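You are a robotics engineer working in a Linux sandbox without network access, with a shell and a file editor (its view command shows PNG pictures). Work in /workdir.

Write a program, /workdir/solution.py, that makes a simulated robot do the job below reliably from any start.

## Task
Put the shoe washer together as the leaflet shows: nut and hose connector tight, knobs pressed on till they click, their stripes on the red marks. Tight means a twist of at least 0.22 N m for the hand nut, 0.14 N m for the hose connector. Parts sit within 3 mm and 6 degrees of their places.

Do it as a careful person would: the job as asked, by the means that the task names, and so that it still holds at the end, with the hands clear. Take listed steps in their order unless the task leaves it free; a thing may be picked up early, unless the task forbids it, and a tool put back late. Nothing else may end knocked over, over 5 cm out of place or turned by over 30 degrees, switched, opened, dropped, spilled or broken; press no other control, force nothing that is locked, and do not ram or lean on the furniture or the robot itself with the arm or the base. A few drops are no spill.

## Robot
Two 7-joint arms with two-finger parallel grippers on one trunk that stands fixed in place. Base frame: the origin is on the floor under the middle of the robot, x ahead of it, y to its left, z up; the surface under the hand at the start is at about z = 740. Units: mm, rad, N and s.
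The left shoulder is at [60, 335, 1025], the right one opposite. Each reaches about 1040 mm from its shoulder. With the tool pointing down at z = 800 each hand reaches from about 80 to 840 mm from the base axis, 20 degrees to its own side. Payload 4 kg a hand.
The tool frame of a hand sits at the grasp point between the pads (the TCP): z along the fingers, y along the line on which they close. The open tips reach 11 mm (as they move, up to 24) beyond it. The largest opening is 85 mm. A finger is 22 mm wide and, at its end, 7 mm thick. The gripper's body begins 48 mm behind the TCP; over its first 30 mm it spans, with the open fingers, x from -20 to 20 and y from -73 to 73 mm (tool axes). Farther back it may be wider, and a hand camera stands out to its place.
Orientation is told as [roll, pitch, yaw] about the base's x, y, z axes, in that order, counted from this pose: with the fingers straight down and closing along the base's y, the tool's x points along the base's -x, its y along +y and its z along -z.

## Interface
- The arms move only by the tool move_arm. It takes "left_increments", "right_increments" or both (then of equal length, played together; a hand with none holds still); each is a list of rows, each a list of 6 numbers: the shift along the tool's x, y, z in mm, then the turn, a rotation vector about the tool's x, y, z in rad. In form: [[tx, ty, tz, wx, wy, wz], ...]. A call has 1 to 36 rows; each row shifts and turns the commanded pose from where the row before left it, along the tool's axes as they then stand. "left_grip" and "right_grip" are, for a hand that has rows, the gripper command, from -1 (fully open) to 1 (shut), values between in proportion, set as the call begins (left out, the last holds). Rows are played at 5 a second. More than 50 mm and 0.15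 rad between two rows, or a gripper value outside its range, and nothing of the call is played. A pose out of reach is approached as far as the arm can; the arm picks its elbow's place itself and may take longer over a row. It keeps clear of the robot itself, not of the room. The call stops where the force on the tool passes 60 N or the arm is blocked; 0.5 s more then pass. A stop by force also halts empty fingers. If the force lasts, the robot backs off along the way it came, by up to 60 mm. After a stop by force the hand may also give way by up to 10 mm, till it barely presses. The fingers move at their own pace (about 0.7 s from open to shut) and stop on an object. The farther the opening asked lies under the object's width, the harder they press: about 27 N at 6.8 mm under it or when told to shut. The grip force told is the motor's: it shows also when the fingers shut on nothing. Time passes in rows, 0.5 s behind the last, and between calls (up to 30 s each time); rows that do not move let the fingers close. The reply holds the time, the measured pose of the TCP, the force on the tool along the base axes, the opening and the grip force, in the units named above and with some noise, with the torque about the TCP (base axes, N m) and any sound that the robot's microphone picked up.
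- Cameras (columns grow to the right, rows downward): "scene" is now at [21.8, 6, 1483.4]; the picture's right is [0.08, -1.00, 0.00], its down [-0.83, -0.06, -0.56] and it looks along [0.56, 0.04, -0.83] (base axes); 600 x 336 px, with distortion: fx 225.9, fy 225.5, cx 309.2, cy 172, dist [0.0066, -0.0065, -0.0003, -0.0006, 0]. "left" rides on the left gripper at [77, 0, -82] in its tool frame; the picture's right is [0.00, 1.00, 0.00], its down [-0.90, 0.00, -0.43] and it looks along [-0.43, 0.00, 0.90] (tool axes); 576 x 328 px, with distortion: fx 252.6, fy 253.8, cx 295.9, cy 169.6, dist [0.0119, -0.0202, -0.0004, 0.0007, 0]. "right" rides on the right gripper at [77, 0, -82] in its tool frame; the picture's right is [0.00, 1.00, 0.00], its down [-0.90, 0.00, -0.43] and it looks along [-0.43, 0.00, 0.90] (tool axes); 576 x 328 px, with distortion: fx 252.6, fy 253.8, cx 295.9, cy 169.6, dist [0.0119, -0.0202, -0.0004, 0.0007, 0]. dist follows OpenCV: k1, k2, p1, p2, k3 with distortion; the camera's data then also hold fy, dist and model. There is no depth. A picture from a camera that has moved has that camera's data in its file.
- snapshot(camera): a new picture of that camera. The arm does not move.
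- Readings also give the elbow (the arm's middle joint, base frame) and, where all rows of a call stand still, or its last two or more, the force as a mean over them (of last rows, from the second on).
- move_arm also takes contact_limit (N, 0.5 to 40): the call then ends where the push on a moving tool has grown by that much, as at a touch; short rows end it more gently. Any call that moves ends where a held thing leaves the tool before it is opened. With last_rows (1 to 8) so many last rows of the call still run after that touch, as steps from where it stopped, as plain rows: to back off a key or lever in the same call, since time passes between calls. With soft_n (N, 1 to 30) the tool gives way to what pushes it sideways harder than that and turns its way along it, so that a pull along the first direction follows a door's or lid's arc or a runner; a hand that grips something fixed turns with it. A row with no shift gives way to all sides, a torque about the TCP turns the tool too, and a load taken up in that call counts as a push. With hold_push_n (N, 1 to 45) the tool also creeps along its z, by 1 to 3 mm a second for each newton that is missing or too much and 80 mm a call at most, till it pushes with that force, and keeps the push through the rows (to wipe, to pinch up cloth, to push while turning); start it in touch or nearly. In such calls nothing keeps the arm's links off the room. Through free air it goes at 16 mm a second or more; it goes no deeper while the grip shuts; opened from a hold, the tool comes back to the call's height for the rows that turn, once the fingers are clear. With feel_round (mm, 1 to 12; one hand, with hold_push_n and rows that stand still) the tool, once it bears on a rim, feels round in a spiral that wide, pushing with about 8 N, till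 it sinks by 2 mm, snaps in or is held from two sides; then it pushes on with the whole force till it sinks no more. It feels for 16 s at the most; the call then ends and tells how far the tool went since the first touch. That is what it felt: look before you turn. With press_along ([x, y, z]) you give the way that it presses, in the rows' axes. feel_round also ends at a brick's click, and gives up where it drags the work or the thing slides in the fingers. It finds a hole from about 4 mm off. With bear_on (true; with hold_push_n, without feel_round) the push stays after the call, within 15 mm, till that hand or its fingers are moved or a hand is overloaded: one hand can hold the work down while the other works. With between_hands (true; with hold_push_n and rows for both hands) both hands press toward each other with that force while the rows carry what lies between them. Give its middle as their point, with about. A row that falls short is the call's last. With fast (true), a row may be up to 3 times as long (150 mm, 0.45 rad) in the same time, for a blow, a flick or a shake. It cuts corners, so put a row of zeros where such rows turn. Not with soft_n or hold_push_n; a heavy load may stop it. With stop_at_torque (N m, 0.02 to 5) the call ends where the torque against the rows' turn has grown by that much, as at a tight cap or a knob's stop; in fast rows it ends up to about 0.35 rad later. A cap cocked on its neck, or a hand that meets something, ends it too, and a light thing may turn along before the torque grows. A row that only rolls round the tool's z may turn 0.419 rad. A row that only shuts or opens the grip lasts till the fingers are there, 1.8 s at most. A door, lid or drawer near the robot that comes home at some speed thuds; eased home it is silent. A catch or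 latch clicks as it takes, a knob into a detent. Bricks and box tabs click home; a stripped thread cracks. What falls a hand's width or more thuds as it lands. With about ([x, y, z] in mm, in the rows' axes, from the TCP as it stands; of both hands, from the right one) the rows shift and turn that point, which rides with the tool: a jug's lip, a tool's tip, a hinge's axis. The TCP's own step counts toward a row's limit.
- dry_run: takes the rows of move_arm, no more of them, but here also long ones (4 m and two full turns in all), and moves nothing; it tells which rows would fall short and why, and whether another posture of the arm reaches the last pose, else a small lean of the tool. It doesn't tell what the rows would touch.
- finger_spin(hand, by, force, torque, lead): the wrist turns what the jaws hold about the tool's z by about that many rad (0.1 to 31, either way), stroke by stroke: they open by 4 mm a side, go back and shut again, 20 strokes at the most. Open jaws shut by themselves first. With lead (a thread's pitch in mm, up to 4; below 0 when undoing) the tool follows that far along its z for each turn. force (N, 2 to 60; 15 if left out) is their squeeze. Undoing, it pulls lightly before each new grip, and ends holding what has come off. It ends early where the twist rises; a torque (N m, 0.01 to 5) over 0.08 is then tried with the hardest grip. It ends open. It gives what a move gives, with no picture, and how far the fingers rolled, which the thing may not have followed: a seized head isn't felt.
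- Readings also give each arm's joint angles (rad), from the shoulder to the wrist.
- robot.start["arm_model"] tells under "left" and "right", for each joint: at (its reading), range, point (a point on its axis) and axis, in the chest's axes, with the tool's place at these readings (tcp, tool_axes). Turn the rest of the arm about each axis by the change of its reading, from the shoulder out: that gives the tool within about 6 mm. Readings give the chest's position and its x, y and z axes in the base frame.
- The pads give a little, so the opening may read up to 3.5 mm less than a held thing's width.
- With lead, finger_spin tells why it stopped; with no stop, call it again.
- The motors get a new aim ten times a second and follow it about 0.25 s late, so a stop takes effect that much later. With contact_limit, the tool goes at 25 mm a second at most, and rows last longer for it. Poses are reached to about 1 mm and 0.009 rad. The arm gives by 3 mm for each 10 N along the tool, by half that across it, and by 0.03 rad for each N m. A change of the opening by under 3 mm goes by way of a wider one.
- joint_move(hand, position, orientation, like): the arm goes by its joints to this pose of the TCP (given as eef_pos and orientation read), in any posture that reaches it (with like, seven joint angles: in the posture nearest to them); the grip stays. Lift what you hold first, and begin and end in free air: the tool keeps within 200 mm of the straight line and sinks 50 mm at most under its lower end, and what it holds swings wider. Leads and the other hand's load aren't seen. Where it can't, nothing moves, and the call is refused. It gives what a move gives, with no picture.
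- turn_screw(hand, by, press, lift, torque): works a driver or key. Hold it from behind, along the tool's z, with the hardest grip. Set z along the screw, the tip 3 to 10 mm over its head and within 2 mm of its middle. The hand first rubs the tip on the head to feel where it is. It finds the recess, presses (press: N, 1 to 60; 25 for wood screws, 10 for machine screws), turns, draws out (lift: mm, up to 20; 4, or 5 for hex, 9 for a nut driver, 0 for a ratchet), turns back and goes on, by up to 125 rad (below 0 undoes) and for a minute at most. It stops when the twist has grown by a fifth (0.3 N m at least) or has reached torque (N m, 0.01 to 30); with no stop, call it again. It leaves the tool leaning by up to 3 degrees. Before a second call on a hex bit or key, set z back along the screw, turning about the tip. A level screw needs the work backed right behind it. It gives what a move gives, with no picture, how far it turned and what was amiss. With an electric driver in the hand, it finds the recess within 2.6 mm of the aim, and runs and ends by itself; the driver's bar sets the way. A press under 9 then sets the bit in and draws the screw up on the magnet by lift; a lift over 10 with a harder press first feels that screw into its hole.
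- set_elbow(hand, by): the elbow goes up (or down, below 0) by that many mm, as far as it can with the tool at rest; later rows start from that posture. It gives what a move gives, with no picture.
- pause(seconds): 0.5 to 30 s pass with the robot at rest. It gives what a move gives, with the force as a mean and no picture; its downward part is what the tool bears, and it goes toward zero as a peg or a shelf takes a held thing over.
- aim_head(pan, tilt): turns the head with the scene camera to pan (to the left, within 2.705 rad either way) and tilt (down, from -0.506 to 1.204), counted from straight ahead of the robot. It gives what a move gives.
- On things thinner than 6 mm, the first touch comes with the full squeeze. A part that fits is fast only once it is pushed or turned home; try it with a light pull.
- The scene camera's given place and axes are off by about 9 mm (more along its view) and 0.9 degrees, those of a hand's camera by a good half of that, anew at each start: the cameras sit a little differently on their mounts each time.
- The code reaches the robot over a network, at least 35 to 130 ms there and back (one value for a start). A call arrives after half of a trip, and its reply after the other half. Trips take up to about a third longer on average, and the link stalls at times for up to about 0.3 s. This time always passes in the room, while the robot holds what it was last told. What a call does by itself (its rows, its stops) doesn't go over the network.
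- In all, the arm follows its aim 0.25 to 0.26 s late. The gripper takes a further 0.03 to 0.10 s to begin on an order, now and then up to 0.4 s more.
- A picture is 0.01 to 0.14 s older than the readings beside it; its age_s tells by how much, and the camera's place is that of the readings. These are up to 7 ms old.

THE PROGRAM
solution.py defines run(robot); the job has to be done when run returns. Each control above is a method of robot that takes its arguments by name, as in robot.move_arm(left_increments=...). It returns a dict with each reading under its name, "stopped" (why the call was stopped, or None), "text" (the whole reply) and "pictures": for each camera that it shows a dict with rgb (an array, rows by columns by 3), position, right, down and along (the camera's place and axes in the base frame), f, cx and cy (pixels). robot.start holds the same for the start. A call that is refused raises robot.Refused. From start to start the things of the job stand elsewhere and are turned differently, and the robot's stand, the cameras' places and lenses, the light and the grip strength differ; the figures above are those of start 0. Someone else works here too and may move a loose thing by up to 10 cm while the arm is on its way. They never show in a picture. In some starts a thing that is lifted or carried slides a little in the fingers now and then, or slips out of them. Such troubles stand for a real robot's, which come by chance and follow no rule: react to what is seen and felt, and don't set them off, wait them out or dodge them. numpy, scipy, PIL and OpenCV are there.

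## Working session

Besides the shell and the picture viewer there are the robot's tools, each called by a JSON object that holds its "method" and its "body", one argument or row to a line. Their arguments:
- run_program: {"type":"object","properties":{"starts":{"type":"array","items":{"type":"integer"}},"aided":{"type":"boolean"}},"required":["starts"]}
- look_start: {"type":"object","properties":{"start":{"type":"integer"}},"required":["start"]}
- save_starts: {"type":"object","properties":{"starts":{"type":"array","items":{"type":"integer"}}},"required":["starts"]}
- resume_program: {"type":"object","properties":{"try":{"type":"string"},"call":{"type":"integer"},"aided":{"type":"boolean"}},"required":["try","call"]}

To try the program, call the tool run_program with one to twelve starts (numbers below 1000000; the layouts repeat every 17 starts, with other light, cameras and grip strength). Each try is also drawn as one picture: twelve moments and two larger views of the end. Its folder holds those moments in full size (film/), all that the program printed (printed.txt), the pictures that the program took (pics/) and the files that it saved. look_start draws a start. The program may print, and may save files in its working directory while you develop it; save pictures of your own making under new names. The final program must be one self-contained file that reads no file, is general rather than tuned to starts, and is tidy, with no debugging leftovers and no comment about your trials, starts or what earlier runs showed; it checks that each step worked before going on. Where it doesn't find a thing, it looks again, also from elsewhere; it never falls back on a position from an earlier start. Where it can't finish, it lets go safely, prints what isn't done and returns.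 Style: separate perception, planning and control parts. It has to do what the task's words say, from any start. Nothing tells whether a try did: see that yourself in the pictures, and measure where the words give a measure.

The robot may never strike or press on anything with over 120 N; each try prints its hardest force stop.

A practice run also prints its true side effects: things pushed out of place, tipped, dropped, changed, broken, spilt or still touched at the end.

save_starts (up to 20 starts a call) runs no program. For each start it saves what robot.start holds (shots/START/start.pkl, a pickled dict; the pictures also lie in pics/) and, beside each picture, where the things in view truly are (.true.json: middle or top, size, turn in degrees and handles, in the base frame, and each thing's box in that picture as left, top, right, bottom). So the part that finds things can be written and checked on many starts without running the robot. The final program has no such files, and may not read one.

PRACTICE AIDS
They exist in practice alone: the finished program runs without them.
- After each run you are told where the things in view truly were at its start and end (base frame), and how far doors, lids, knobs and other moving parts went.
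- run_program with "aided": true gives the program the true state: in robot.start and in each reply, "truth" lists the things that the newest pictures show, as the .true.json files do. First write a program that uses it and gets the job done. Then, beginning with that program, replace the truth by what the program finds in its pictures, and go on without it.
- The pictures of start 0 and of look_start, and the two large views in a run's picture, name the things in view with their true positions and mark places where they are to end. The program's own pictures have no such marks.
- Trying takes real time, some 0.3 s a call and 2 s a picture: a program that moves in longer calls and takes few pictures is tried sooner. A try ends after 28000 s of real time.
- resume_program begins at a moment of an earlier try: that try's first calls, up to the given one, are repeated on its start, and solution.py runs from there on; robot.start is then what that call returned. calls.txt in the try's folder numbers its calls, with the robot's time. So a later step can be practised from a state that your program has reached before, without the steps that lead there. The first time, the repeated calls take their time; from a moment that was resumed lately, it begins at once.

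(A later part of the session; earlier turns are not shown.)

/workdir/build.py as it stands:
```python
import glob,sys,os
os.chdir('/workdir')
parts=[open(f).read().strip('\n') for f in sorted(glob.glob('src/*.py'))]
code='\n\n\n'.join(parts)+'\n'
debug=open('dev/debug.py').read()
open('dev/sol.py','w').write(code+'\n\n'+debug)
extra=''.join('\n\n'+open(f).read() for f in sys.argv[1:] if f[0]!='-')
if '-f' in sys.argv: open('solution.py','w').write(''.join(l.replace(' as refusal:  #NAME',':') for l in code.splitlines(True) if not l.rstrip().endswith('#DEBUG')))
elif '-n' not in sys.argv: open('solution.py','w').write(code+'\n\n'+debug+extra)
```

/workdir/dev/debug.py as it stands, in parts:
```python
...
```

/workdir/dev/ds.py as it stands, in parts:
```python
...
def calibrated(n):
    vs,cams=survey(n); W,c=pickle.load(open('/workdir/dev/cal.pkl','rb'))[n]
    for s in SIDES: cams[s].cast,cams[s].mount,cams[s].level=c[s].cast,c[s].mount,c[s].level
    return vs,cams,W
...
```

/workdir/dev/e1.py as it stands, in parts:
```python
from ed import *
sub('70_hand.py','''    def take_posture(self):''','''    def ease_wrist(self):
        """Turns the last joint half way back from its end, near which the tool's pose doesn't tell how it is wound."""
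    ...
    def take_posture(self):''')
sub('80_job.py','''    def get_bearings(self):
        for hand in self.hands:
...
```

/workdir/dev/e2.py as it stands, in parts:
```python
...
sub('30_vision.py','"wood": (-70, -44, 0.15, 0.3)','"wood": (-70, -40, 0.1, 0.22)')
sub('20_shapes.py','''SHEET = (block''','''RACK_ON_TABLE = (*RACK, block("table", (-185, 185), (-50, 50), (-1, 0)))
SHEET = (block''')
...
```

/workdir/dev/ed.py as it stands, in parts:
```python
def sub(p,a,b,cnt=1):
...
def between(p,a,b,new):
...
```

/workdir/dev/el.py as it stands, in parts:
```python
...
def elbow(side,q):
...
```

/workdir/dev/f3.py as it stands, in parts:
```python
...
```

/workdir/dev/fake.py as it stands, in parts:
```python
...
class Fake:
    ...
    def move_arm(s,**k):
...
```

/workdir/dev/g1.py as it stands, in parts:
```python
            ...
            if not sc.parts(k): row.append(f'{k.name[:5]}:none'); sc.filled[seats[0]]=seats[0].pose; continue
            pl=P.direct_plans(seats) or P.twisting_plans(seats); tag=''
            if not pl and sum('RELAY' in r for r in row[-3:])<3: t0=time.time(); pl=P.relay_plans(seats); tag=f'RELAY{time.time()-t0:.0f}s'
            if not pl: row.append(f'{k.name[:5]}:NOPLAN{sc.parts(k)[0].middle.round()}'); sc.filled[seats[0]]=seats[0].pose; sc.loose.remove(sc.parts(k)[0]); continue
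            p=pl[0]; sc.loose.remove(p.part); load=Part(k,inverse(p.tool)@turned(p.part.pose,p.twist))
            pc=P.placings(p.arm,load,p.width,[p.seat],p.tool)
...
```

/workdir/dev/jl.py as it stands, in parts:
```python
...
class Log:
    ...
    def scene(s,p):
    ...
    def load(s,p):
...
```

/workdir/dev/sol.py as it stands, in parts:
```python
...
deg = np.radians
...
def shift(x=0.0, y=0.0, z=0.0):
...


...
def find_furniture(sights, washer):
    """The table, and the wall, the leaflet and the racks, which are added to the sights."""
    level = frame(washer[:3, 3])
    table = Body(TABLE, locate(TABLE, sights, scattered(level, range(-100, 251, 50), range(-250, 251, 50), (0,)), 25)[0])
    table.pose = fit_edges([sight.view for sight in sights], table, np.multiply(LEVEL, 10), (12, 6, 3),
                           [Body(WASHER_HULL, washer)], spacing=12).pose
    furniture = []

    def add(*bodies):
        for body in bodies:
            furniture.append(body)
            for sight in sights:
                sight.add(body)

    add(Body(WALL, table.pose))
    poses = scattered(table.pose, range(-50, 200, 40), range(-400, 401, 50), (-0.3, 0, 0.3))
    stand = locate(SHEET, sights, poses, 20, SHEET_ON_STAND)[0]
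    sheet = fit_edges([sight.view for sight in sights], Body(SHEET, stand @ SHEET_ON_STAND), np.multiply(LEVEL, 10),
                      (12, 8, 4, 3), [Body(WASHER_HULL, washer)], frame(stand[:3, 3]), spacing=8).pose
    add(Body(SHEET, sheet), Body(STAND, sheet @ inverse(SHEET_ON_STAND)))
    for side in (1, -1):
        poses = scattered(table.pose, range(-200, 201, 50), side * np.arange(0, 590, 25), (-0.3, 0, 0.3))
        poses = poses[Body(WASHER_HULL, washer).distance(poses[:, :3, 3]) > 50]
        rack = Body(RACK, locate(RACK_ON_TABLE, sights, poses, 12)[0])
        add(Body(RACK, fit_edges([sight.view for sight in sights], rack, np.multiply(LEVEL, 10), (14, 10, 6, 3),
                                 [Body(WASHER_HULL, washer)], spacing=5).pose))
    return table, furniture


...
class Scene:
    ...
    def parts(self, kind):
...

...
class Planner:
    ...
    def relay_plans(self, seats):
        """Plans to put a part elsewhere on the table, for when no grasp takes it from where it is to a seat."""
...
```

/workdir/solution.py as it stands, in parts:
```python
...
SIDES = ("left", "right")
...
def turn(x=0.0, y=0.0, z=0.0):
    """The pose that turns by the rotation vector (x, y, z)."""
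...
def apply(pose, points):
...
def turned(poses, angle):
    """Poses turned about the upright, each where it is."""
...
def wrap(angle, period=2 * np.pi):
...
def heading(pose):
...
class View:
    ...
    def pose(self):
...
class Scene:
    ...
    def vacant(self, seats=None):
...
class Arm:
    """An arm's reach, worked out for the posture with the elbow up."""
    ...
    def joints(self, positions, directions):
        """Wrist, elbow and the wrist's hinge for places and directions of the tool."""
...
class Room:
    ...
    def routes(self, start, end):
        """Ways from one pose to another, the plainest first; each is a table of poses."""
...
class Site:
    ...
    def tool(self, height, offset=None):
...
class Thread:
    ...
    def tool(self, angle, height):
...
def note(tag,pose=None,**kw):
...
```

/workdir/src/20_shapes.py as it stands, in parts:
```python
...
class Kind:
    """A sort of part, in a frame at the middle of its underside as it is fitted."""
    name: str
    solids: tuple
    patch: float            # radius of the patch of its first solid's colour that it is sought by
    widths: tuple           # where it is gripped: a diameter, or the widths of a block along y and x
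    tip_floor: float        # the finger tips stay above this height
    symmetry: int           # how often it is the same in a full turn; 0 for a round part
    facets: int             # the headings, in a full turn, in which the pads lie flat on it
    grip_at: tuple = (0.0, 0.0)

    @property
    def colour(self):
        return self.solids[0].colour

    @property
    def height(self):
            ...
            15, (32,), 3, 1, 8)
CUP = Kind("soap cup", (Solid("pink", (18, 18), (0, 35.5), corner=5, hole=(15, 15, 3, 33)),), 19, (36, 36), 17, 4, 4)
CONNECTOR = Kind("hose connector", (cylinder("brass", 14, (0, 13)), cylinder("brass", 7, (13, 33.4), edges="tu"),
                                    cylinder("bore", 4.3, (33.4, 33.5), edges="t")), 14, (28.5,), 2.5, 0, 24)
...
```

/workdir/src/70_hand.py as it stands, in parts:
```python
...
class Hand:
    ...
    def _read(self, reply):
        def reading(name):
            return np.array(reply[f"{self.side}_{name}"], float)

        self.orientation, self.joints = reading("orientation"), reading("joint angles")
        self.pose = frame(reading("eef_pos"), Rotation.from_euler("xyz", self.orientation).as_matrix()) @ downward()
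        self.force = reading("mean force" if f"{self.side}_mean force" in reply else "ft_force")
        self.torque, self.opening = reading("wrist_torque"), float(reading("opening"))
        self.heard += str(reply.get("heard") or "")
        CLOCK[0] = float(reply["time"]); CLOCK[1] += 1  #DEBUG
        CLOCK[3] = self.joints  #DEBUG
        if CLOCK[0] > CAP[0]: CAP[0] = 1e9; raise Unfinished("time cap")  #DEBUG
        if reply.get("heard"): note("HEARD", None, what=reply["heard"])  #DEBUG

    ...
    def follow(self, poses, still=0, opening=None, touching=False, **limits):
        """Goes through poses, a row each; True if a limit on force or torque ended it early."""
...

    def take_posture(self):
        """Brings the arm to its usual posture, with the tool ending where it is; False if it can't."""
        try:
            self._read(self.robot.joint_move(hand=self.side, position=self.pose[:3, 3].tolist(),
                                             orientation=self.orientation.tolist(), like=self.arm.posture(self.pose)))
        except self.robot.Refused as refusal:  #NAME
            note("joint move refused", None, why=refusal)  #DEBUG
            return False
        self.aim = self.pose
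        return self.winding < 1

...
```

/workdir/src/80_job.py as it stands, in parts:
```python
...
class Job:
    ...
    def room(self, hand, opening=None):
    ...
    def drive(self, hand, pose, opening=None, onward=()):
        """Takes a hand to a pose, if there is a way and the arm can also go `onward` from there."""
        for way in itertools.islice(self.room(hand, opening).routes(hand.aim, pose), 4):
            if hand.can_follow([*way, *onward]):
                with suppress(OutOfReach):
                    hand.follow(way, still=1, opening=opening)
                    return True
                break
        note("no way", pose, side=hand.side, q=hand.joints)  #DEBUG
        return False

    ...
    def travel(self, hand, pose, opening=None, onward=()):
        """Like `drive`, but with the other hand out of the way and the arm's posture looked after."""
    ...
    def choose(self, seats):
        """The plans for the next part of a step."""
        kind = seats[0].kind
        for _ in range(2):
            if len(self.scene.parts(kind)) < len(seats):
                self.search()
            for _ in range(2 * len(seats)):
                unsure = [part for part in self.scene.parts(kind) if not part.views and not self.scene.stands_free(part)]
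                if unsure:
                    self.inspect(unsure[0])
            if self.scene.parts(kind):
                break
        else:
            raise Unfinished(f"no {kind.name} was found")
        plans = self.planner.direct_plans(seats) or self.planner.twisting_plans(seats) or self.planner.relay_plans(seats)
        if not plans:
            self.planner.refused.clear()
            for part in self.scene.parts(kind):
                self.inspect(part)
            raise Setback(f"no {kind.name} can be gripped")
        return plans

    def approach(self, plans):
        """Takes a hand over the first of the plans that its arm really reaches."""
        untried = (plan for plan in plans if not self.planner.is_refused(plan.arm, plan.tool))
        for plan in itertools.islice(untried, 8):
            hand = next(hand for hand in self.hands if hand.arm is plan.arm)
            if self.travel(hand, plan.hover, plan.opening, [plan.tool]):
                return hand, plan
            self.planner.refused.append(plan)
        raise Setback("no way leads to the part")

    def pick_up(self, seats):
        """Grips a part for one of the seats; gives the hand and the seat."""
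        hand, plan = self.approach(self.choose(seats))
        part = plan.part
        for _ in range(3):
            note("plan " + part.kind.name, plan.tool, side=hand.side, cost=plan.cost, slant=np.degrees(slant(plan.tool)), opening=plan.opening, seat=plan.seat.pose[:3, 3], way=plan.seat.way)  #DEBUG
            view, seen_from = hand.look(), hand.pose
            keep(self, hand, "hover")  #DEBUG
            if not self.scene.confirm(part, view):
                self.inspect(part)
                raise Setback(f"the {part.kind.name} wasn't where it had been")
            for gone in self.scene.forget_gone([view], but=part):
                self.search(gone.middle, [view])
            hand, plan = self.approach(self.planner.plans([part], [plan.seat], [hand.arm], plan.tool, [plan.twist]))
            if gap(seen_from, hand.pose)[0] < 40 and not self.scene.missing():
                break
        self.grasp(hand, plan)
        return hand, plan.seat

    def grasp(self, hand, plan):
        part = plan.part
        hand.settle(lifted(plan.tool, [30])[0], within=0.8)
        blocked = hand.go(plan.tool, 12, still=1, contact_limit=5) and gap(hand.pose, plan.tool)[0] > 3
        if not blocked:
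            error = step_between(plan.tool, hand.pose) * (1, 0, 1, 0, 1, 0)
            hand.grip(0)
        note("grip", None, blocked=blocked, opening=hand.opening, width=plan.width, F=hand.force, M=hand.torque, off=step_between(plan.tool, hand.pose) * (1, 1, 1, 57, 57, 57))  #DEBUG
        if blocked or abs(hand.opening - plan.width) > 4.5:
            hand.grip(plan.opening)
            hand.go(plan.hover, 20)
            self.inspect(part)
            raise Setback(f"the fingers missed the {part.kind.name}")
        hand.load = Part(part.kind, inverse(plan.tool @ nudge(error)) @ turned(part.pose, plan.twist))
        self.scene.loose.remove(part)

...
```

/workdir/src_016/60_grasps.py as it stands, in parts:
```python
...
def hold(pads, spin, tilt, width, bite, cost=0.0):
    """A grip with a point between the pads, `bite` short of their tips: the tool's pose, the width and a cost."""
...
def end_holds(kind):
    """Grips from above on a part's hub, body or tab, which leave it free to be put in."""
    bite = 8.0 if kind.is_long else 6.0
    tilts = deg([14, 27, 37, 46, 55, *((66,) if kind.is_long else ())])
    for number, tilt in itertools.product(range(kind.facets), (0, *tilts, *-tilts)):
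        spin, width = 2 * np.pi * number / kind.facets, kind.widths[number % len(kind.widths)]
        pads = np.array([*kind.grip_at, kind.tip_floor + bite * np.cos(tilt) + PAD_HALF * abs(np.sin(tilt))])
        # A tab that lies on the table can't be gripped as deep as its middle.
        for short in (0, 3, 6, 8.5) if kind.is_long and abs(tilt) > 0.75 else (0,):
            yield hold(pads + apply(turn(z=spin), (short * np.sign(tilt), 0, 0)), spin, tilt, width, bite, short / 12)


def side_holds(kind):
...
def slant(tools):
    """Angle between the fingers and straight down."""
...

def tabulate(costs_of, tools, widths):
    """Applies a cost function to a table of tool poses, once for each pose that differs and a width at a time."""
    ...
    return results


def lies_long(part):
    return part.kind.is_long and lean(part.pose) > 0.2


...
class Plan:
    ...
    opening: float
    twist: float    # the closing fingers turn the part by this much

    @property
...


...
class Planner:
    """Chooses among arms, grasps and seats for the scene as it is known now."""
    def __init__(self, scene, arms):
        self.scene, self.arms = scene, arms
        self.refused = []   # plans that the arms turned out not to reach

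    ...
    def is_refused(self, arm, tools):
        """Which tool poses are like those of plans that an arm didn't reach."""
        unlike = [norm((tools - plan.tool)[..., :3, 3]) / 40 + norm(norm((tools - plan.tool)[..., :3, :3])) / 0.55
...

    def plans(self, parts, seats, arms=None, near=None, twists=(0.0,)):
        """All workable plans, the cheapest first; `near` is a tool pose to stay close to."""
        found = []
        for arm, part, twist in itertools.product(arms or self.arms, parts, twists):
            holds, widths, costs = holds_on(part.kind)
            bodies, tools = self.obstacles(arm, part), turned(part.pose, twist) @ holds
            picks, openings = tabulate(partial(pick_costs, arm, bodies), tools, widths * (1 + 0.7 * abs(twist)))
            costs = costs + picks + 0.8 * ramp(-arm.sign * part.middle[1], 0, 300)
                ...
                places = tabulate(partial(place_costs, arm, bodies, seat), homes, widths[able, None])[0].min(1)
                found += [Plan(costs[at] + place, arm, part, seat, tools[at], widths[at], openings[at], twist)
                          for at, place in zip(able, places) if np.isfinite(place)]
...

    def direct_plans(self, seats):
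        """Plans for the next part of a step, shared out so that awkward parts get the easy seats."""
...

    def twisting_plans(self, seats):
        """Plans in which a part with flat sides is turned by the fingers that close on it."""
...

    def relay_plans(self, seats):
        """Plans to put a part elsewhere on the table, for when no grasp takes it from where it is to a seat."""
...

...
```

```bash
cd /workdir; cat dev/test_unwind.py; cp solution.py /tmp/solution_018.py; cat > dev/test_elbow.py <<'EOF'
def run(robot):
    print({k:v for k,v in robot.start.items() if 'left' in k})
    print('arm_model' in robot.start)
    for by in (100,150,100):
        try:
            r=robot.set_elbow(hand='left',by=by); print(by,r['text']); print(r.keys())
        except robot.Refused as e: print('refused',e)
    r=robot.move_arm(left_increments=[[0,0,-10,0,0,0]]*6); print(r['text'])
    r=robot.move_arm(left_increments=[[0,0,10,0,0,0]]*6); print(r['text'])
    r=robot.move_arm(left_increments=[[0,0,10,0,0,0]]*6); print(r['text'])
EOF
cp dev/test_elbow.py solution.py
```

```text
def run(robot):
    job = Job(robot)
    for hand in job.hands:
        job.park(hand); note("parked", hand.pose, q=hand.joints, wind=hand.winding)
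    for hand in job.hands:
        s = hand.arm.sign
        def at(r, az, z, spin=np.pi): return shift(*hand.arm.shoulder[:2], z) @ turn(z=az*s) @ shift(r) @ downward(spin)
        for seq in ([(260,0.7,1160),(500,-0.5,1120),(240,0.3,1160),(560,-0.7,1100),(230,0.9,1170),(600,-0.2,1080)],):
            for p in seq:
                ok = job.drive(hand, at(*p)); note("drive", hand.pose, ok=ok, q=hand.joints, wind=hand.winding)
        if hand.winding > 1.5: job.unwind(hand)
        for like in ((2.8,-0.3,2.8,1.1,0,1.75,0),(-2.8,-0.3,-2.8,1.1,0,1.75,0)):
            job.drive(hand, at(380,0,1120))
            try:
                hand._read(robot.joint_move(hand=hand.side, position=hand.pose[:3,3].tolist(), orientation=hand.orientation.tolist(), like=list(like))); hand.aim=hand.pose
            except robot.Refused as r: note("refused", None, why=r)
            note("wound on purpose", hand.pose, q=hand.joints, wind=hand.winding)
            for p in ((560,0.6,1090),(560,-0.6,1090)):
                ok = job.drive(hand, at(*p)); note("drive", hand.pose, ok=ok, q=hand.joints, wind=hand.winding)
                if abs(hand.joints[0])>2.9: break
            ok = job.travel(hand, at(600,-0.5,1080)); note("travel", hand.pose, ok=ok, q=hand.joints, wind=hand.winding)
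        job.park(hand); note("parked", hand.pose, q=hand.joints, wind=hand.winding)
```

{"method": "resume_program", "body": {
  "try": "018_start113",
  "call": 503
}}

```text
start 113: the program ran to its end; ended at 965 s after 6 calls; force stops 0; side effects: none; picture: runs/019_start113/film.png
truly, at the start (base frame, mm): shoe washer middle [585.0, 163.0, 863.0], turned -89.0 degrees; wall brush middle [438.0, 803.0, 756.0], turned 13.0 degrees; wall brush middle [538.0, 684.0, 755.0], turned 149.0 degrees; lint filter middle [763.0, 515.0, 825.0], turned 0.0 degrees; wall brush middle [626.0, 456.0, 825.0], turned 59.0 degrees; wall brush middle [574.0, -200.0, 825.0], turned 67.0 degrees; wall brush middle [467.0, -161.0, 825.0], turned -170.0 degrees; lint filter middle [432.0, -317.0, 825.0], turned 178.0 degrees; wall brush middle [748.0, -195.0, 825.0], turned 72.0 degrees; wash disc middle [500.0, 420.0, 755.0], turned -87.0 degrees; black brush ring middle [542.0, -67.0, 755.0], turned -80.0 degrees; spindle spacer middle [775.0, 438.0, 748.0], turned -176.0 degrees; orange brush ring middle [679.0, -77.0, 755.0], turned 1.0 degrees; spindle spacer middle [692.0, 405.0, 748.0], turned -8.0 degrees; yellow brush ring middle [422.0, -75.0, 755.0], turned -100.0 degrees; soap cup middle [891.0, -49.0, 758.0], turned 162.0 degrees
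truly, at the end (base frame, mm): shoe washer middle [585.0, 163.0, 863.0], turned -89.0 degrees; wall brush middle [643.0, 255.0, 910.0], turned -44.0 degrees; wall brush middle [438.0, 746.0, 755.0], turned 14.0 degrees; lint filter middle [763.0, 515.0, 825.0], turned 0.0 degrees; wall brush middle [461.0, 253.0, 910.0], turned 46.0 degrees; wall brush middle [463.0, 71.0, 910.0], turned 135.0 degrees; wall brush middle [646.0, 72.0, 910.0], turned -134.0 degrees; lint filter middle [432.0, -317.0, 825.0], turned 178.0 degrees; wall brush middle [424.0, 162.0, 910.0], turned 91.0 degrees; wash disc middle [553.0, 163.0, 819.0], turned -89.0 degrees; black brush ring middle [553.0, 163.0, 849.0], turned -89.0 degrees; spindle spacer middle [553.0, 162.0, 918.0], turned 152.0 degrees; orange brush ring middle [553.0, 163.0, 895.0], turned 0.0 degrees; spindle spacer middle [554.0, 164.0, 872.0], turned -27.0 degrees; yellow brush ring middle [554.0, 163.0, 941.0], turned -89.0 degrees; soap cup middle [891.0, -49.0, 758.0], turned 162.0 degrees
, 'right_elbow', 'chest position', 'chest axes', 'head pan, tilt', 'pictures'])
time: 961.8
left_eef_pos: [504.9, 633.2, 909.9]
left_orientation: [-0.358, 0.574, -1.543]
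left_ft_force: [-0.5, -0.5, -1.4]
left_wrist_torque: [0.01, 0.0, 0.0]
left_opening: 38.5
left_grasp_force: 0.1
left_joint angles: [-0.155, 0.819, 0.206, 1.292, 0.496, 1.306, -1.588]
left_elbow: [362.1, 383.7, 1310.9]
right_eef_pos: [387.7, -604.6, 1117.8]
right_orientation: [-0.007, 0.204, -3.14]
right_ft_force: [0.5, 0.4, 0.8]
right_wrist_torque: [-0.01, -0.01, 0.02]
right_opening: 30.5
right_grasp_force: 0.2
right_joint angles: [0.068, 0.257, 1.161, 1.492, -0.421, 1.457, 1.101]
right_elbow: [171.4, -330.4, 1427.9]
left joints allow a turn about the tool's z of: [5.061, -2.443]
chest position: [0.1, -0.1, 1024.7]
chest axes: [[1.0, 0.0, 0.0], [0.0, 1.0, 0.0], [0.0, 0.0, 1.0]]
head pan, tilt: [0.236, 0.88]
time: 963.5
left_eef_pos: [482.4, 662.6, 862.1]
left_orientation: [-0.36, 0.574, -1.541]
left_ft_force: [-1.0, 0.5, 0.3]
left_wrist_torque: [0.02, -0.03, -0.03]
left_opening: 38.5
left_grasp_force: 0.0
left_joint angles: [-0.201, 0.86, 0.225, 1.389, 0.517, 1.154, -1.614]
left_elbow: [373.7, 396.8, 1301.1]
right_eef_pos: [387.7, -604.6, 1117.8]
right_orientation: [-0.007, 0.204, -3.14]
right_ft_force: [-0.1, -0.1, -0.3]
right_wrist_torque: [0.02, -0.04, 0.03]
right_opening: 30.5
right_grasp_force: 0.1
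right_joint angles: [0.068, 0.257, 1.161, 1.492, -0.421, 1.457, 1.101]
right_elbow: [171.4, -330.4, 1427.9]
left joints allow a turn about the tool's z of: [5.061, -2.618]
chest position: [0.1, -0.1, 1024.7]
chest axes: [[1.0, 0.0, 0.0], [0.0, 1.0, 0.0], [0.0, 0.0, 1.0]]
head pan, tilt: [0.236, 0.88]
time: 965.3
left_eef_pos: [460.9, 693.1, 815.5]
left_orientation: [-0.36, 0.574, -1.541]
left_ft_force: [0.9, 0.5, -0.2]
left_wrist_torque: [0.01, -0.03, -0.01]
left_opening: 38.5
left_grasp_force: 0.0
left_joint angles: [-0.26, 0.92, 0.227, 1.45, 0.557, 1.021, -1.646]
left_elbow: [382.5, 421.1, 1277.8]
right_eef_pos: [387.7, -604.6, 1117.8]
right_orientation: [-0.007, 0.204, -3.14]
right_ft_force: [-0.4, -0.4, 0.3]
right_wrist_torque: [-0.04, -0.02, 0.01]
right_opening: 30.5
right_grasp_force: 0.0
right_joint angles: [0.068, 0.257, 1.161, 1.492, -0.421, 1.457, 1.101]
right_elbow: [171.4, -330.4, 1427.9]
left joints allow a turn about the tool's z of: [5.061, -2.618]
chest position: [0.1, -0.1, 1024.7]
chest axes: [[1.0, 0.0, 0.0], [0.0, 1.0, 0.0], [0.0, 0.0, 1.0]]
head pan, tilt: [0.236, 0.88]
```

```bash
cd /workdir; cut -c1-900 runs/019_start113/printed.txt | grep -v -E "^right_|chest|head pan" | head -60; cat runs/019_start113/calls.txt | tail -8
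```

```text
{'left_eef_pos': [482.5, 663.4, 863.3], 'left_orientation': [-0.356, 0.576, -1.543], 'left_ft_force': [-0.7, 0.0, -0.1], 'left_wrist_torque': [0.0, -0.01, -0.01], 'left_opening': 38.5, 'left_grasp_force': 0.0, 'left_joint angles': [0.286, 1.442, 1.682, 1.415, -0.878, 1.367, -0.583], 'left_elbow': [466.4, 224.0, 1072.8], "left joints allow a turn about the tool's z of": [4.887, -2.618]}
True
100 time: 956.0
left_eef_pos: [481.9, 664.0, 863.3]
left_orientation: [-0.358, 0.574, -1.541]
left_ft_force: [-0.2, -0.5, -0.6]
left_wrist_torque: [0.01, -0.05, -0.01]
left_opening: 38.5
left_grasp_force: 0.1
left_joint angles: [0.25, 1.194, 1.292, 1.412, -0.487, 1.15, -0.85]
left_elbow: [445.6, 240.4, 1170.6]
150 time: 959.0
left_eef_pos: [482.5, 663.5, 863.4]
left_orientation: [-0.358, 0.574, -1.541]
left_ft_force: [0.8, -0.4, 0.5]
left_wrist_torque: [0.06, -0.01, -0.03]
left_opening: 38.5
left_grasp_force: 0.1
left_joint angles: [-0.211, 0.857, 0.209, 1.388, 0.529, 1.159, -1.62]
left_elbow: [367.8, 400.5, 1300.0]
left hand out of reach, approached as far as the arm can: row 1
100 time: 959.8
left_eef_pos: [482.4, 663.8, 863.4]
left_orientation: [-0.358, 0.574, -1.541]
left_ft_force: [1.2, -1.3, 0.4]
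left_wrist_torque: [0.02, -0.02, -0.01]
left_opening: 38.5
left_grasp_force: 0.1
left_joint angles: [-0.209, 0.857, 0.211, 1.388, 0.527, 1.159, -1.62]
left_elbow: [367.8, 400.5, 1300.0]
left hand out of reach, approached as far as the arm can: row 1
time: 961.8
left_eef_pos: [504.9, 633.2, 909.9]
left_orientation: [-0.358, 0.574, -1.543]
left_ft_force: [-0.5, -0.5, -1.4]
left_wrist_torque: [0.01, 0.0, 0.0]
left_opening: 38.5
left_grasp_force: 0.1
left_joint angles: [-0.155, 0.819, 0.206, 1.292, 0.496, 1.306, -1.588]
left_elbow: [362.1, 383.7, 1310.9]
left joints allow a turn about the tool's z of: [5.061, -2.443]
time: 963.5
left_eef_pos: [482.4, 662.6, 862.1]
left_orientation: [-0.36, 0.574, -1.541]
left_ft_force: [-1.0, 0.5, 0.3]
left_wrist_torque: [0.02, -0.03, -0.03]
left_opening: 38.5
left_grasp_force: 0.0
left_joint angles: [-0.201, 0.86, 0.225, 1.389, 0.517, 1.154, -1.614]
left_elbow: [373.7, 396.8, 1301.1]
left joints allow a turn about the tool's z of: [5.061, -2.618]
time: 965.3
left_eef_pos: [460.9, 693.1, 815.5]
left_orientation: [-0.36, 0.574, -1.541]
left_ft_force: [0.9, 0.5, -0.2]
left_wrist_torque: [0.01, -0.03, -0.01]
left_opening: 38.5
left_grasp_force: 0.0
left_joint angles: [-0.26, 0.92, 0.227, 1.45, 0.557, 1.021, -1.646]
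left_elbow: [382.5, 421.1, 1277.8]
502 950.1 s move_arm
503 954.3 s move_arm
504 956.0 s set_elbow
505 959.0 s set_elbow
506 959.8 s set_elbow
507 961.8 s move_arm
508 963.5 s move_arm
509 965.3 s move_arm
```

```bash
cd /workdir; cp /tmp/solution_018.py solution.py; cp -r src src_018; cd dev; cat > /tmp/e.py <<'EOF'
import sys; sys.path.insert(0,'/workdir/dev')
from ed import *
# elbow guard
sub('70_hand.py','''        self.orientation, self.joints = reading("orientation"), reading("joint angles")
''','''        self.orientation, self.joints, self.elbow = reading("orientation"), reading("joint angles"), reading("elbow")
''')
sub('70_hand.py','''    def take_posture(self):''','''    def lift_elbow(self):
        """Raises an elbow that has sunk, since the ways are planned for one that is up."""
        sag = self.arm.joints(self.pose[:3, 3], self.pose[:3, 2])[1][2] - self.elbow[2]
        if sag > 50 and self.elbow[2] < self.arm.shoulder[2] + 220:
            with suppress(self.robot.Refused):
                self._read(self.robot.set_elbow(hand=self.side, by=float(sag)))
            note("ELBOW", None, sag=sag, now=self.elbow, q=self.joints)  #DEBUG

    def take_posture(self):''')
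sub('80_job.py','''        for way in itertools.islice(self.room(hand, opening).routes(hand.aim, pose), 4):
''','''        hand.lift_elbow()
        for way in itertools.islice(self.room(hand, opening).routes(hand.aim, pose), 4):
''')
sub('80_job.py','''                    hand.follow(way, still=1, opening=opening)
''','''                    hand.follow(way, still=1, opening=opening)
                    hand.lift_elbow()
''')
# no repeats
sub('80_job.py','''            if self.travel(hand, plan.hover, plan.opening, [plan.tool]):
                return hand, plan
            self.planner.refused.append(plan)
''','''            self.planner.refused.append(plan)
            if self.travel(hand, plan.hover, plan.opening, [plan.tool]):
                return hand, self.planner.refused.pop()
''')
sub('80_job.py','''        self.grasp(hand, plan)
        return''','''        self.planner.refused.append(plan)   # till the part is in its seat, so that a grasp that fails isn't repeated
        self.grasp(hand, plan)
        return''')
sub('60_grasps.py','# plans that the arms turned out not to reach','# plans that turned out not to work')
sub('60_grasps.py','''like those of plans that an arm didn't reach''','''like those of an arm's plans that didn't work''')
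# skew holds instead of twisting
sub('80_job.py',' or self.planner.twisting_plans(seats)','')
sub('80_job.py','plan.tool, [plan.twist]))','plan.tool))')
sub('80_job.py','turned(part.pose, plan.twist))','part.pose)')
sub('60_grasps.py','''    twist: float    # the closing fingers turn the part by this much
''','')
sub('60_grasps.py',', near=None, twists=(0.0,)):',', near=None):')
sub('60_grasps.py','for arm, part, twist in itertools.product(arms or self.arms, parts, twists):','for arm, part in itertools.product(arms or self.arms, parts):')
sub('60_grasps.py','turned(part.pose, twist) @ holds','part.pose @ holds')
sub('60_grasps.py','tools, widths * (1 + 0.7 * abs(twist)))','tools, widths)')
sub('60_grasps.py','openings[at], twist)','openings[at])')
between('60_grasps.py','    def twisting_plans','    def relay_plans','')
sub('60_grasps.py','''        # A tab that lies on the table''','''        across_corners = len(kind.widths) > 1 and abs(wrap(spin, np.pi / 2)) > 0.1
        # A tab that lies on the table''')
sub('60_grasps.py','''            yield hold(pads + apply(turn(z=spin), (short * np.sign(tilt), 0, 0)), spin, tilt, width, bite, short / 12)
''','''            yield hold(pads + apply(turn(z=spin), (short * np.sign(tilt), 0, 0)), spin, tilt, width, bite,
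                       short / 12 + across_corners)
''')
sub('20_shapes.py','''hole=(15, 15, 3, 33)),), 19, (36, 36), 17, 4, 4)''','''hole=(15, 15, 3, 33)),),
           19, (36, 42.5, 45.3, 42.5), 17, 4, 16)''')
sub('20_shapes.py','''# where it is gripped: a diameter, or the widths of a block along y and x''','''# where it is gripped: a diameter, or a block's widths in the headings in turn''')
sub('20_shapes.py','''# the headings, in a full turn, in which the pads lie flat on it''','''# the headings, in a full turn, in which it can be gripped''')
EOF
python3 /tmp/e.py; sed -i 's/P.direct_plans(seats) or P.twisting_plans(seats)/P.direct_plans(seats)/; s/turned(p.part.pose,p.twist)/p.part.pose/; s/(.TW. if p.twist else ..)/(f"SK{p.width:.0f}" if k is CUP and p.width>37 else "")/' g1.py; cd ..; python3 build.py -n; cd dev; export OMP_NUM_THREADS=1 OPENBLAS_NUM_THREADS=1; cat > /tmp/c.py <<'EOF'
import sys; sys.path.insert(0,'/workdir/dev')
from jl import *
L=Log(18,113); sc=L.scene(99); st=pickle.load(open('/workdir/shots/113/start.pkl','rb'))
P=Planner(sc,[Arm(s,st) for s in SIDES]); seats=[s for s in sc.vacant() if s.kind is CUP]
t=time.time(); pl=P.direct_plans(seats); print(time.time()-t,len(pl))
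for p in pl[:10]: print(p.arm.side,round(p.cost,2),p.width,np.degrees(slant(p.tool)).round(),p.tool[:3,3].round(),np.degrees(heading(p.tool)).round())
EOF
python3 /tmp/c.py
```

```text
0.11589407920837402 4
right 3.36 45.3 37.0 [883. -54. 781.] 27.0
right 3.47 42.5 37.0 [881. -50. 781.] 5.0
right 3.63 42.5 46.0 [884. -59. 780.] 50.0
right 3.63 42.5 46.0 [884. -59. 780.] -130.0
```

```bash
cd /workdir/dev; export OMP_NUM_THREADS=1 OPENBLAS_NUM_THREADS=1; cat >> /tmp/c.py <<'EOF'
cup=sc.parts(CUP)[0]; base=cup.pose.copy()
for dx in (0,25,50):
  row=[]
  for a in range(0,90,10):
    cup.pose=shift(dx)@base@turn(z=deg(a)); pl=P.direct_plans(seats); tag='D'
    if not pl: pl=P.relay_plans(seats); tag='R'
    row.append(f'{tag}{pl[0].cost:.1f}w{pl[0].width:.0f}' if pl else 'NONE')
  print(dx,row)
EOF
python3 /tmp/c.py | tail -3; sed -i 's/(12, 6, 3),\n//' f3.py; (python3 f3.py 0 > o1.txt &  python3 f3.py 1 > o2.txt; wait); cat o1.txt o2.txt | sort -k2 -n
```

```text
0 ['D3.4w45', 'D3.1w36', 'D3.1w45', 'D3.5w42', 'D3.0w42', 'D3.6w42', 'D2.5w36', 'D2.8w36', 'D3.3w45']
25 ['D3.8w42', 'D3.3w45', 'D2.9w36', 'D3.5w42', 'D3.5w42', 'D3.1w36', 'D2.8w36', 'D3.9w45', 'D3.7w42']
50 ['D3.5w42', 'D3.8w45', 'D3.0w36', 'D3.2w36', 'D3.3w36', 'D2.9w36', 'D3.8w45', 'D3.6w45', 'D4.2w42']
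018_start102 0 23 | [114. 259.] 1 | [-161.  315.] 0 | [-173. -510.] 0 [0.85 0.81]
018_start103 1 23 | [135. 297.] 1 | [-161.  315.] 0 | [-157. -546.] 1 [0.9 0.9]
018_start104 2 23 | [128. 370.] -2 | [-161.  315.] 0 | [-158. -515.] 0 [0.75 0.74]
/016_start20 3 23 | [140. 339.] -4 | [-139.  309.] 0 | [-159. -516.] 0 [0.89 0.8 ]
/016_start21 4 23 | [122. 314.] 4 | [-157.  308.] 0 | [-155. -502.] -2 [0.93 0.89]
/016_start22 5 23 | [121. 332.] -2 | [-161.  295.] 0 | [-158. -536.] 0 [0.9 0.9]
/016_start23 6 23 | [131. 279.] 3 | [-160.  315.] 0 | [-159. -516.] 0 [0.9  0.81]
s/014_start6 6 23 | [131. 280.] 3 | [-154.  315.] 0 | [-159. -516.] 0 [0.86 0.85]
/016_start24 7 23 | [109. 335.] 1 | [-160.  314.] 0 | [-158. -516.] 0 [0.93 0.91]
/016_start25 8 23 | [127. 244.] -3 | [-161.  298.] 0 | [-159. -532.] 0 [0.9  0.86]
018_start111 9 23 | [118. 315.] 4 | [-145.  305.] -3 | [-159. -516.] 0 [0.95 0.86]
s/014_start9 9 23 | [118. 316.] 4 | [-145.  305.] -3 | [-160. -515.] 0 [0.87 0.9 ]
/016_start27 10 23 | [108. 327.] -5 | [-160.  315.] 0 | [-158. -515.] 0 [0.84 0.91]
018_start113 11 23 | [128. 343.] -2 | [-170.  302.] -1 | [-152. -516.] 0 [0.91 0.85]
/016_start29 12 23 | [115. 275.] 4 | [-160.  315.] 0 | [-159. -515.] 0 [0.85 0.89]
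/014_start13 13 23 | [115. 366.] -5 | [-160.  315.] 0 | [-155. -516.] 0 [0.92 0.87]
018_start115 13 23 | [116. 368.] -5 | [-160.  315.] 0 | [-153. -515.] 0 [0.9  0.82]
/016_start31 14 23 | [125. 335.] -1 | [-159.  312.] -1 | [-159. -516.] 0 [0.9  0.81]
/014_start15 15 21 | [134. 339.] 0 | [-161.  315.] 0 | [-159. -516.] 0 [0.92 0.81]
018_start100 15 23 | [135. 339.] 0 | [-155.  314.] 0 | [-159. -517.] 0 [0.88 0.84]
/014_start16 16 23 | [128. 294.] -3 | [-160.  315.] 0 | [-159. -516.] 0 [0.94 0.92]
018_start101 16 23 | [128. 294.] -3 | [-160.  315.] 0 | [-159. -516.] 0 [0.91 0.84]
```

```bash
cd /workdir/dev; export OMP_NUM_THREADS=1 OPENBLAS_NUM_THREADS=1; cp sol.py /tmp/sol_keep.py; sed -i 's/table, np.multiply(LEVEL, 10), (12, 6, 3),/table, np.multiply(LEVEL, 20), (30, 20, 12, 6, 3),/' sol.py; time (python3 f3.py 0 > o1.txt &  python3 f3.py 1 > o2.txt; wait); cat o1.txt o2.txt | sort -k2 -n; cp /tmp/sol_keep.py sol.py
```

```text
018_start102 0 23 | [114. 259.] 1 | [-161.  315.] 0 | [-173. -510.] 0 [0.85 0.82]
018_start103 1 23 | [135. 297.] 1 | [-161.  315.] 0 | [-157. -546.] 1 [0.9  0.89]
018_start104 2 23 | [128. 370.] -2 | [-161.  315.] 0 | [-158. -515.] 0 [0.75 0.74]
/016_start20 3 23 | [140. 339.] -4 | [-139.  309.] 0 | [-159. -516.] 0 [0.89 0.81]
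/016_start21 4 23 | [134. 311.] 8 | [-157.  308.] 0 | [-155. -502.] -2 [0.93 0.89]
/016_start22 5 23 | [120. 339.] -2 | [-161.  314.] 0 | [-158. -516.] 0 [0.9 0.9]
/016_start23 6 23 | [131. 279.] 3 | [-160.  315.] 0 | [-159. -516.] 0 [0.9  0.81]
s/014_start6 6 23 | [131. 280.] 3 | [-154.  315.] 0 | [-159. -516.] 0 [0.86 0.85]
/016_start24 7 23 | [109. 335.] 1 | [-160.  314.] 0 | [-158. -516.] 0 [0.93 0.91]
/016_start25 8 23 | [127. 260.] -3 | [-161.  314.] 0 | [-160. -516.] 0 [0.89 0.86]
018_start111 9 23 | [118. 315.] 4 | [-145.  305.] -3 | [-159. -516.] 0 [0.95 0.86]
s/014_start9 9 23 | [118. 315.] 4 | [-145.  305.] -3 | [-160. -515.] 0 [0.87 0.91]
/016_start27 10 23 | [108. 327.] -5 | [-160.  315.] 0 | [-158. -515.] 0 [0.84 0.91]
018_start113 11 23 | [128. 343.] -2 | [-170.  302.] -1 | [-152. -516.] 0 [0.9  0.85]
/016_start29 12 23 | [115. 275.] 4 | [-160.  315.] 0 | [-159. -515.] 0 [0.85 0.9 ]
/014_start13 13 23 | [115. 366.] -5 | [-160.  315.] 0 | [-155. -516.] 0 [0.92 0.87]
018_start115 13 23 | [116. 368.] -5 | [-160.  315.] 0 | [-153. -515.] 0 [0.9  0.82]
/016_start31 14 23 | [125. 335.] -1 | [-159.  312.] -1 | [-159. -516.] 0 [0.9  0.82]
/014_start15 15 21 | [134. 339.] 0 | [-161.  315.] 0 | [-159. -516.] 0 [0.92 0.81]
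018_start100 15 23 | [135. 339.] 0 | [-155.  314.] 0 | [-159. -517.] 0 [0.89 0.84]
/014_start16 16 23 | [128. 294.] -3 | [-160.  315.] 0 | [-159. -516.] 0 [0.94 0.91]
018_start101 16 23 | [128. 294.] -3 | [-160.  315.] 0 | [-159. -516.] 0 [0.91 0.84]
real	0m37.828s
user	1m6.483s
sys	0m0.892s
```

```bash
cd /workdir; sed -i 's/table, np.multiply(LEVEL, 10), (12, 6, 3),/table, np.multiply(LEVEL, 20), (30, 20, 12, 6, 3),/' src/40_finding.py; python3 build.py; for s in 102 115; do echo == $s; grep -v -E "washer  share|dry run|stroke|tighten|again  |lower|laid" runs/018_start$s/printed.txt | sed -E 's/ r[0-9]+ c[0-9]+//; s/doubt=\[[^]]*\]//' | cut -c1-170 | grep -B9 -A6 "can be gripped"; done
```

```text
== 102
t354 p35 plan spacer @[757.4, 44.4, 768.8] yaw -73.0 lean 153 side=left cost=2.20 slant=27.00 opening=56.70 seat=[0.00 0.00 170.00] way=slide
t354 p36 confirm spacer @[760.3, 36.2, 740.0] yaw -155.0 lean 0 share=1.00 overlap=0.89 views=1.00 moved=[-0.15 0.90 0.00 -0.00 0.00 -6.97]
t365 p36 grip  blocked=False opening=33.90 width=34.70 F=[-0.11 -0.04 0.00] M=[0.02 -0.02 0.01] off=[0.64 0.37 0.21 0.08 -0.30 0.06]
t370 p36 STOP @[801.1, 84.1, 956.2] yaw -85.7 lean 146 text=time: 370.1 left_eef_pos: [801.1, 84.1, 956.2] left_orientation: [-0.203, 0.564, 1.646] left_ft_force: [0.3, 1
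Trying again: the spacer left the fingers.
t370 p36 SEARCH  missing=[spacer] place=[801.10 84.10 956.20]
t383 p39 found spacer @[771.6, 42.8, 756.7] yaw 47.7 lean 94 m=[0.80 3.00 0.95]
t389 p41 reassess spacer @[769.6, 58.7, 756.8] yaw 157.6 lean 86 share=0.96 overlap=0.81 moved=[16.06 3.14]
t395 p43 reassess spacer @[769.7, 58.6, 756.3] yaw 160.9 lean 86 share=0.96 overlap=0.79 moved=[0.50 0.01]
Trying again: no spacer can be gripped.
t412 p43 plan spacer @[770.2, 32.3, 770.5] yaw -76.9 lean 139 side=right cost=3.78 slant=40.75 opening=56.70 seat=[0.00 0.00 170.00] way=slide
t412 p44 confirm spacer @[769.3, 59.6, 756.9] yaw -170.6 lean 91 share=0.81 overlap=0.51 views=1.00 moved=[0.71 0.21 -0.99 -0.57 -4.68 1.83]
t418 p44 grip  blocked=False opening=34.00 width=34.70 F=[-0.12 -0.01 0.20] M=[0.01 0.00 -0.01] off=[0.56 -0.91 0.75 0.04 -0.15 -0.22]
t434 p45 held spacer  slip=[0.00 -0.00 -0.00 0.00 0.00 -0.00] slant=45.78 drop=0.00 w=34.00 q=[1.92 0.62 1.17 1.81 0.26 0.73 -1.37]
t446 p46 seated spacer  share=0.91 overlap=0.95 views=0.96 error=[1.37 0.80 2.02 -0.25]
t455 p46 plan yellow brush ring @[294.9, -239.7, 782.7] yaw -0.6 lean 166 side=right cost=0.59 slant=14.00 opening=62.00 seat=[0.00 0.00 186.00] way=slide
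== 115
t1222 p78 found lint filter @[490.2, -278.9, 753.2] yaw -28.0 lean 87 m=[0.94 2.98 0.94]
t1232 p80 reassess lint filter @[491.4, -279.0, 747.8] yaw -27.3 lean 88 share=0.82 overlap=0.87 moved=[5.52 0.02]
t1245 p80 plan lint filter @[473.6, 496.7, 916.8] yaw 61.1 lean 180 side=left cost=0.31 slant=0.00 opening=45.00 seat=[0.00 134.05 84.00] way=rail
t1245 p81 confirm lint filter @[472.3, 493.4, 740.0] yaw -29.1 lean 0 share=0.91 overlap=0.89 views=1.00 moved=[0.41 -0.30 -0.00 -0.00 0.00 -0.18]
t1252 p81 grip  blocked=False opening=23.20 width=23.00 F=[-0.28 0.05 0.16] M=[0.00 0.05 0.00] off=[-0.13 -0.18 0.00 0.00 0.00 0.01]
t1261 p82 held lint filter  slip=[0.00 -0.00 0.00 -0.00 -0.00 0.00] slant=0.46 drop=0.00 w=22.90 q=[0.15 0.48 -0.73 0.94 0.32 1.81 -2.31]
t1282 p83 seated lint filter  share=0.81 overlap=0.36 views=0.63 error=[-0.47 -0.63 0.67 -0.99]
t1287 p85 seated lint filter  share=0.82 overlap=0.39 views=2.20 error=[-0.34 0.61 0.98 -0.06]
t1305 p87 reassess lint filter @[491.5, -279.7, 752.5] yaw -30.3 lean 87 share=0.92 overlap=0.90 moved=[4.71 0.06]
Trying again: no lint filter can be gripped.
t1326 p87 UNWIND @[429.5, -313.1, 856.9] yaw -112.6 lean 157 side=left q=[-1.71 -1.11 -2.23 0.97 -0.72 0.97 1.21]
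t1337 p87 unwound @[306.3, 22.1, 1107.8] yaw -51.6 lean 180 q=[0.74 0.20 -0.20 1.44 0.04 1.50 -0.04]
t1342 p87 plan lint filter @[463.3, -326.3, 775.3] yaw -112.4 lean 157 side=left cost=4.06 slant=23.25 opening=44.00 seat=[-105.17 507.76 15.66] way=rest
t1342 p88 confirm lint filter @[491.3, -280.0, 753.2] yaw -29.2 lean 87 share=0.79 overlap=0.89 views=0.93 moved=[-0.67 0.23 0.36 0.16 0.44 0.01]
t1350 p88 grip  blocked=False opening=22.20 width=22.00 F=[-0.10 -0.23 0.22] M=[0.02 -0.05 0.04] off=[-0.07 -0.38 -0.37 -0.10 -0.09 0.09]
t1369 p89 held lint filter  slip=[-0.00 -0.00 -0.00 0.00 -0.00 -0.00] slant=22.98 drop=0.00 w=22.20 q=[-0.17 0.73 0.56 1.77 -0.28 1.15 -1.11]
```

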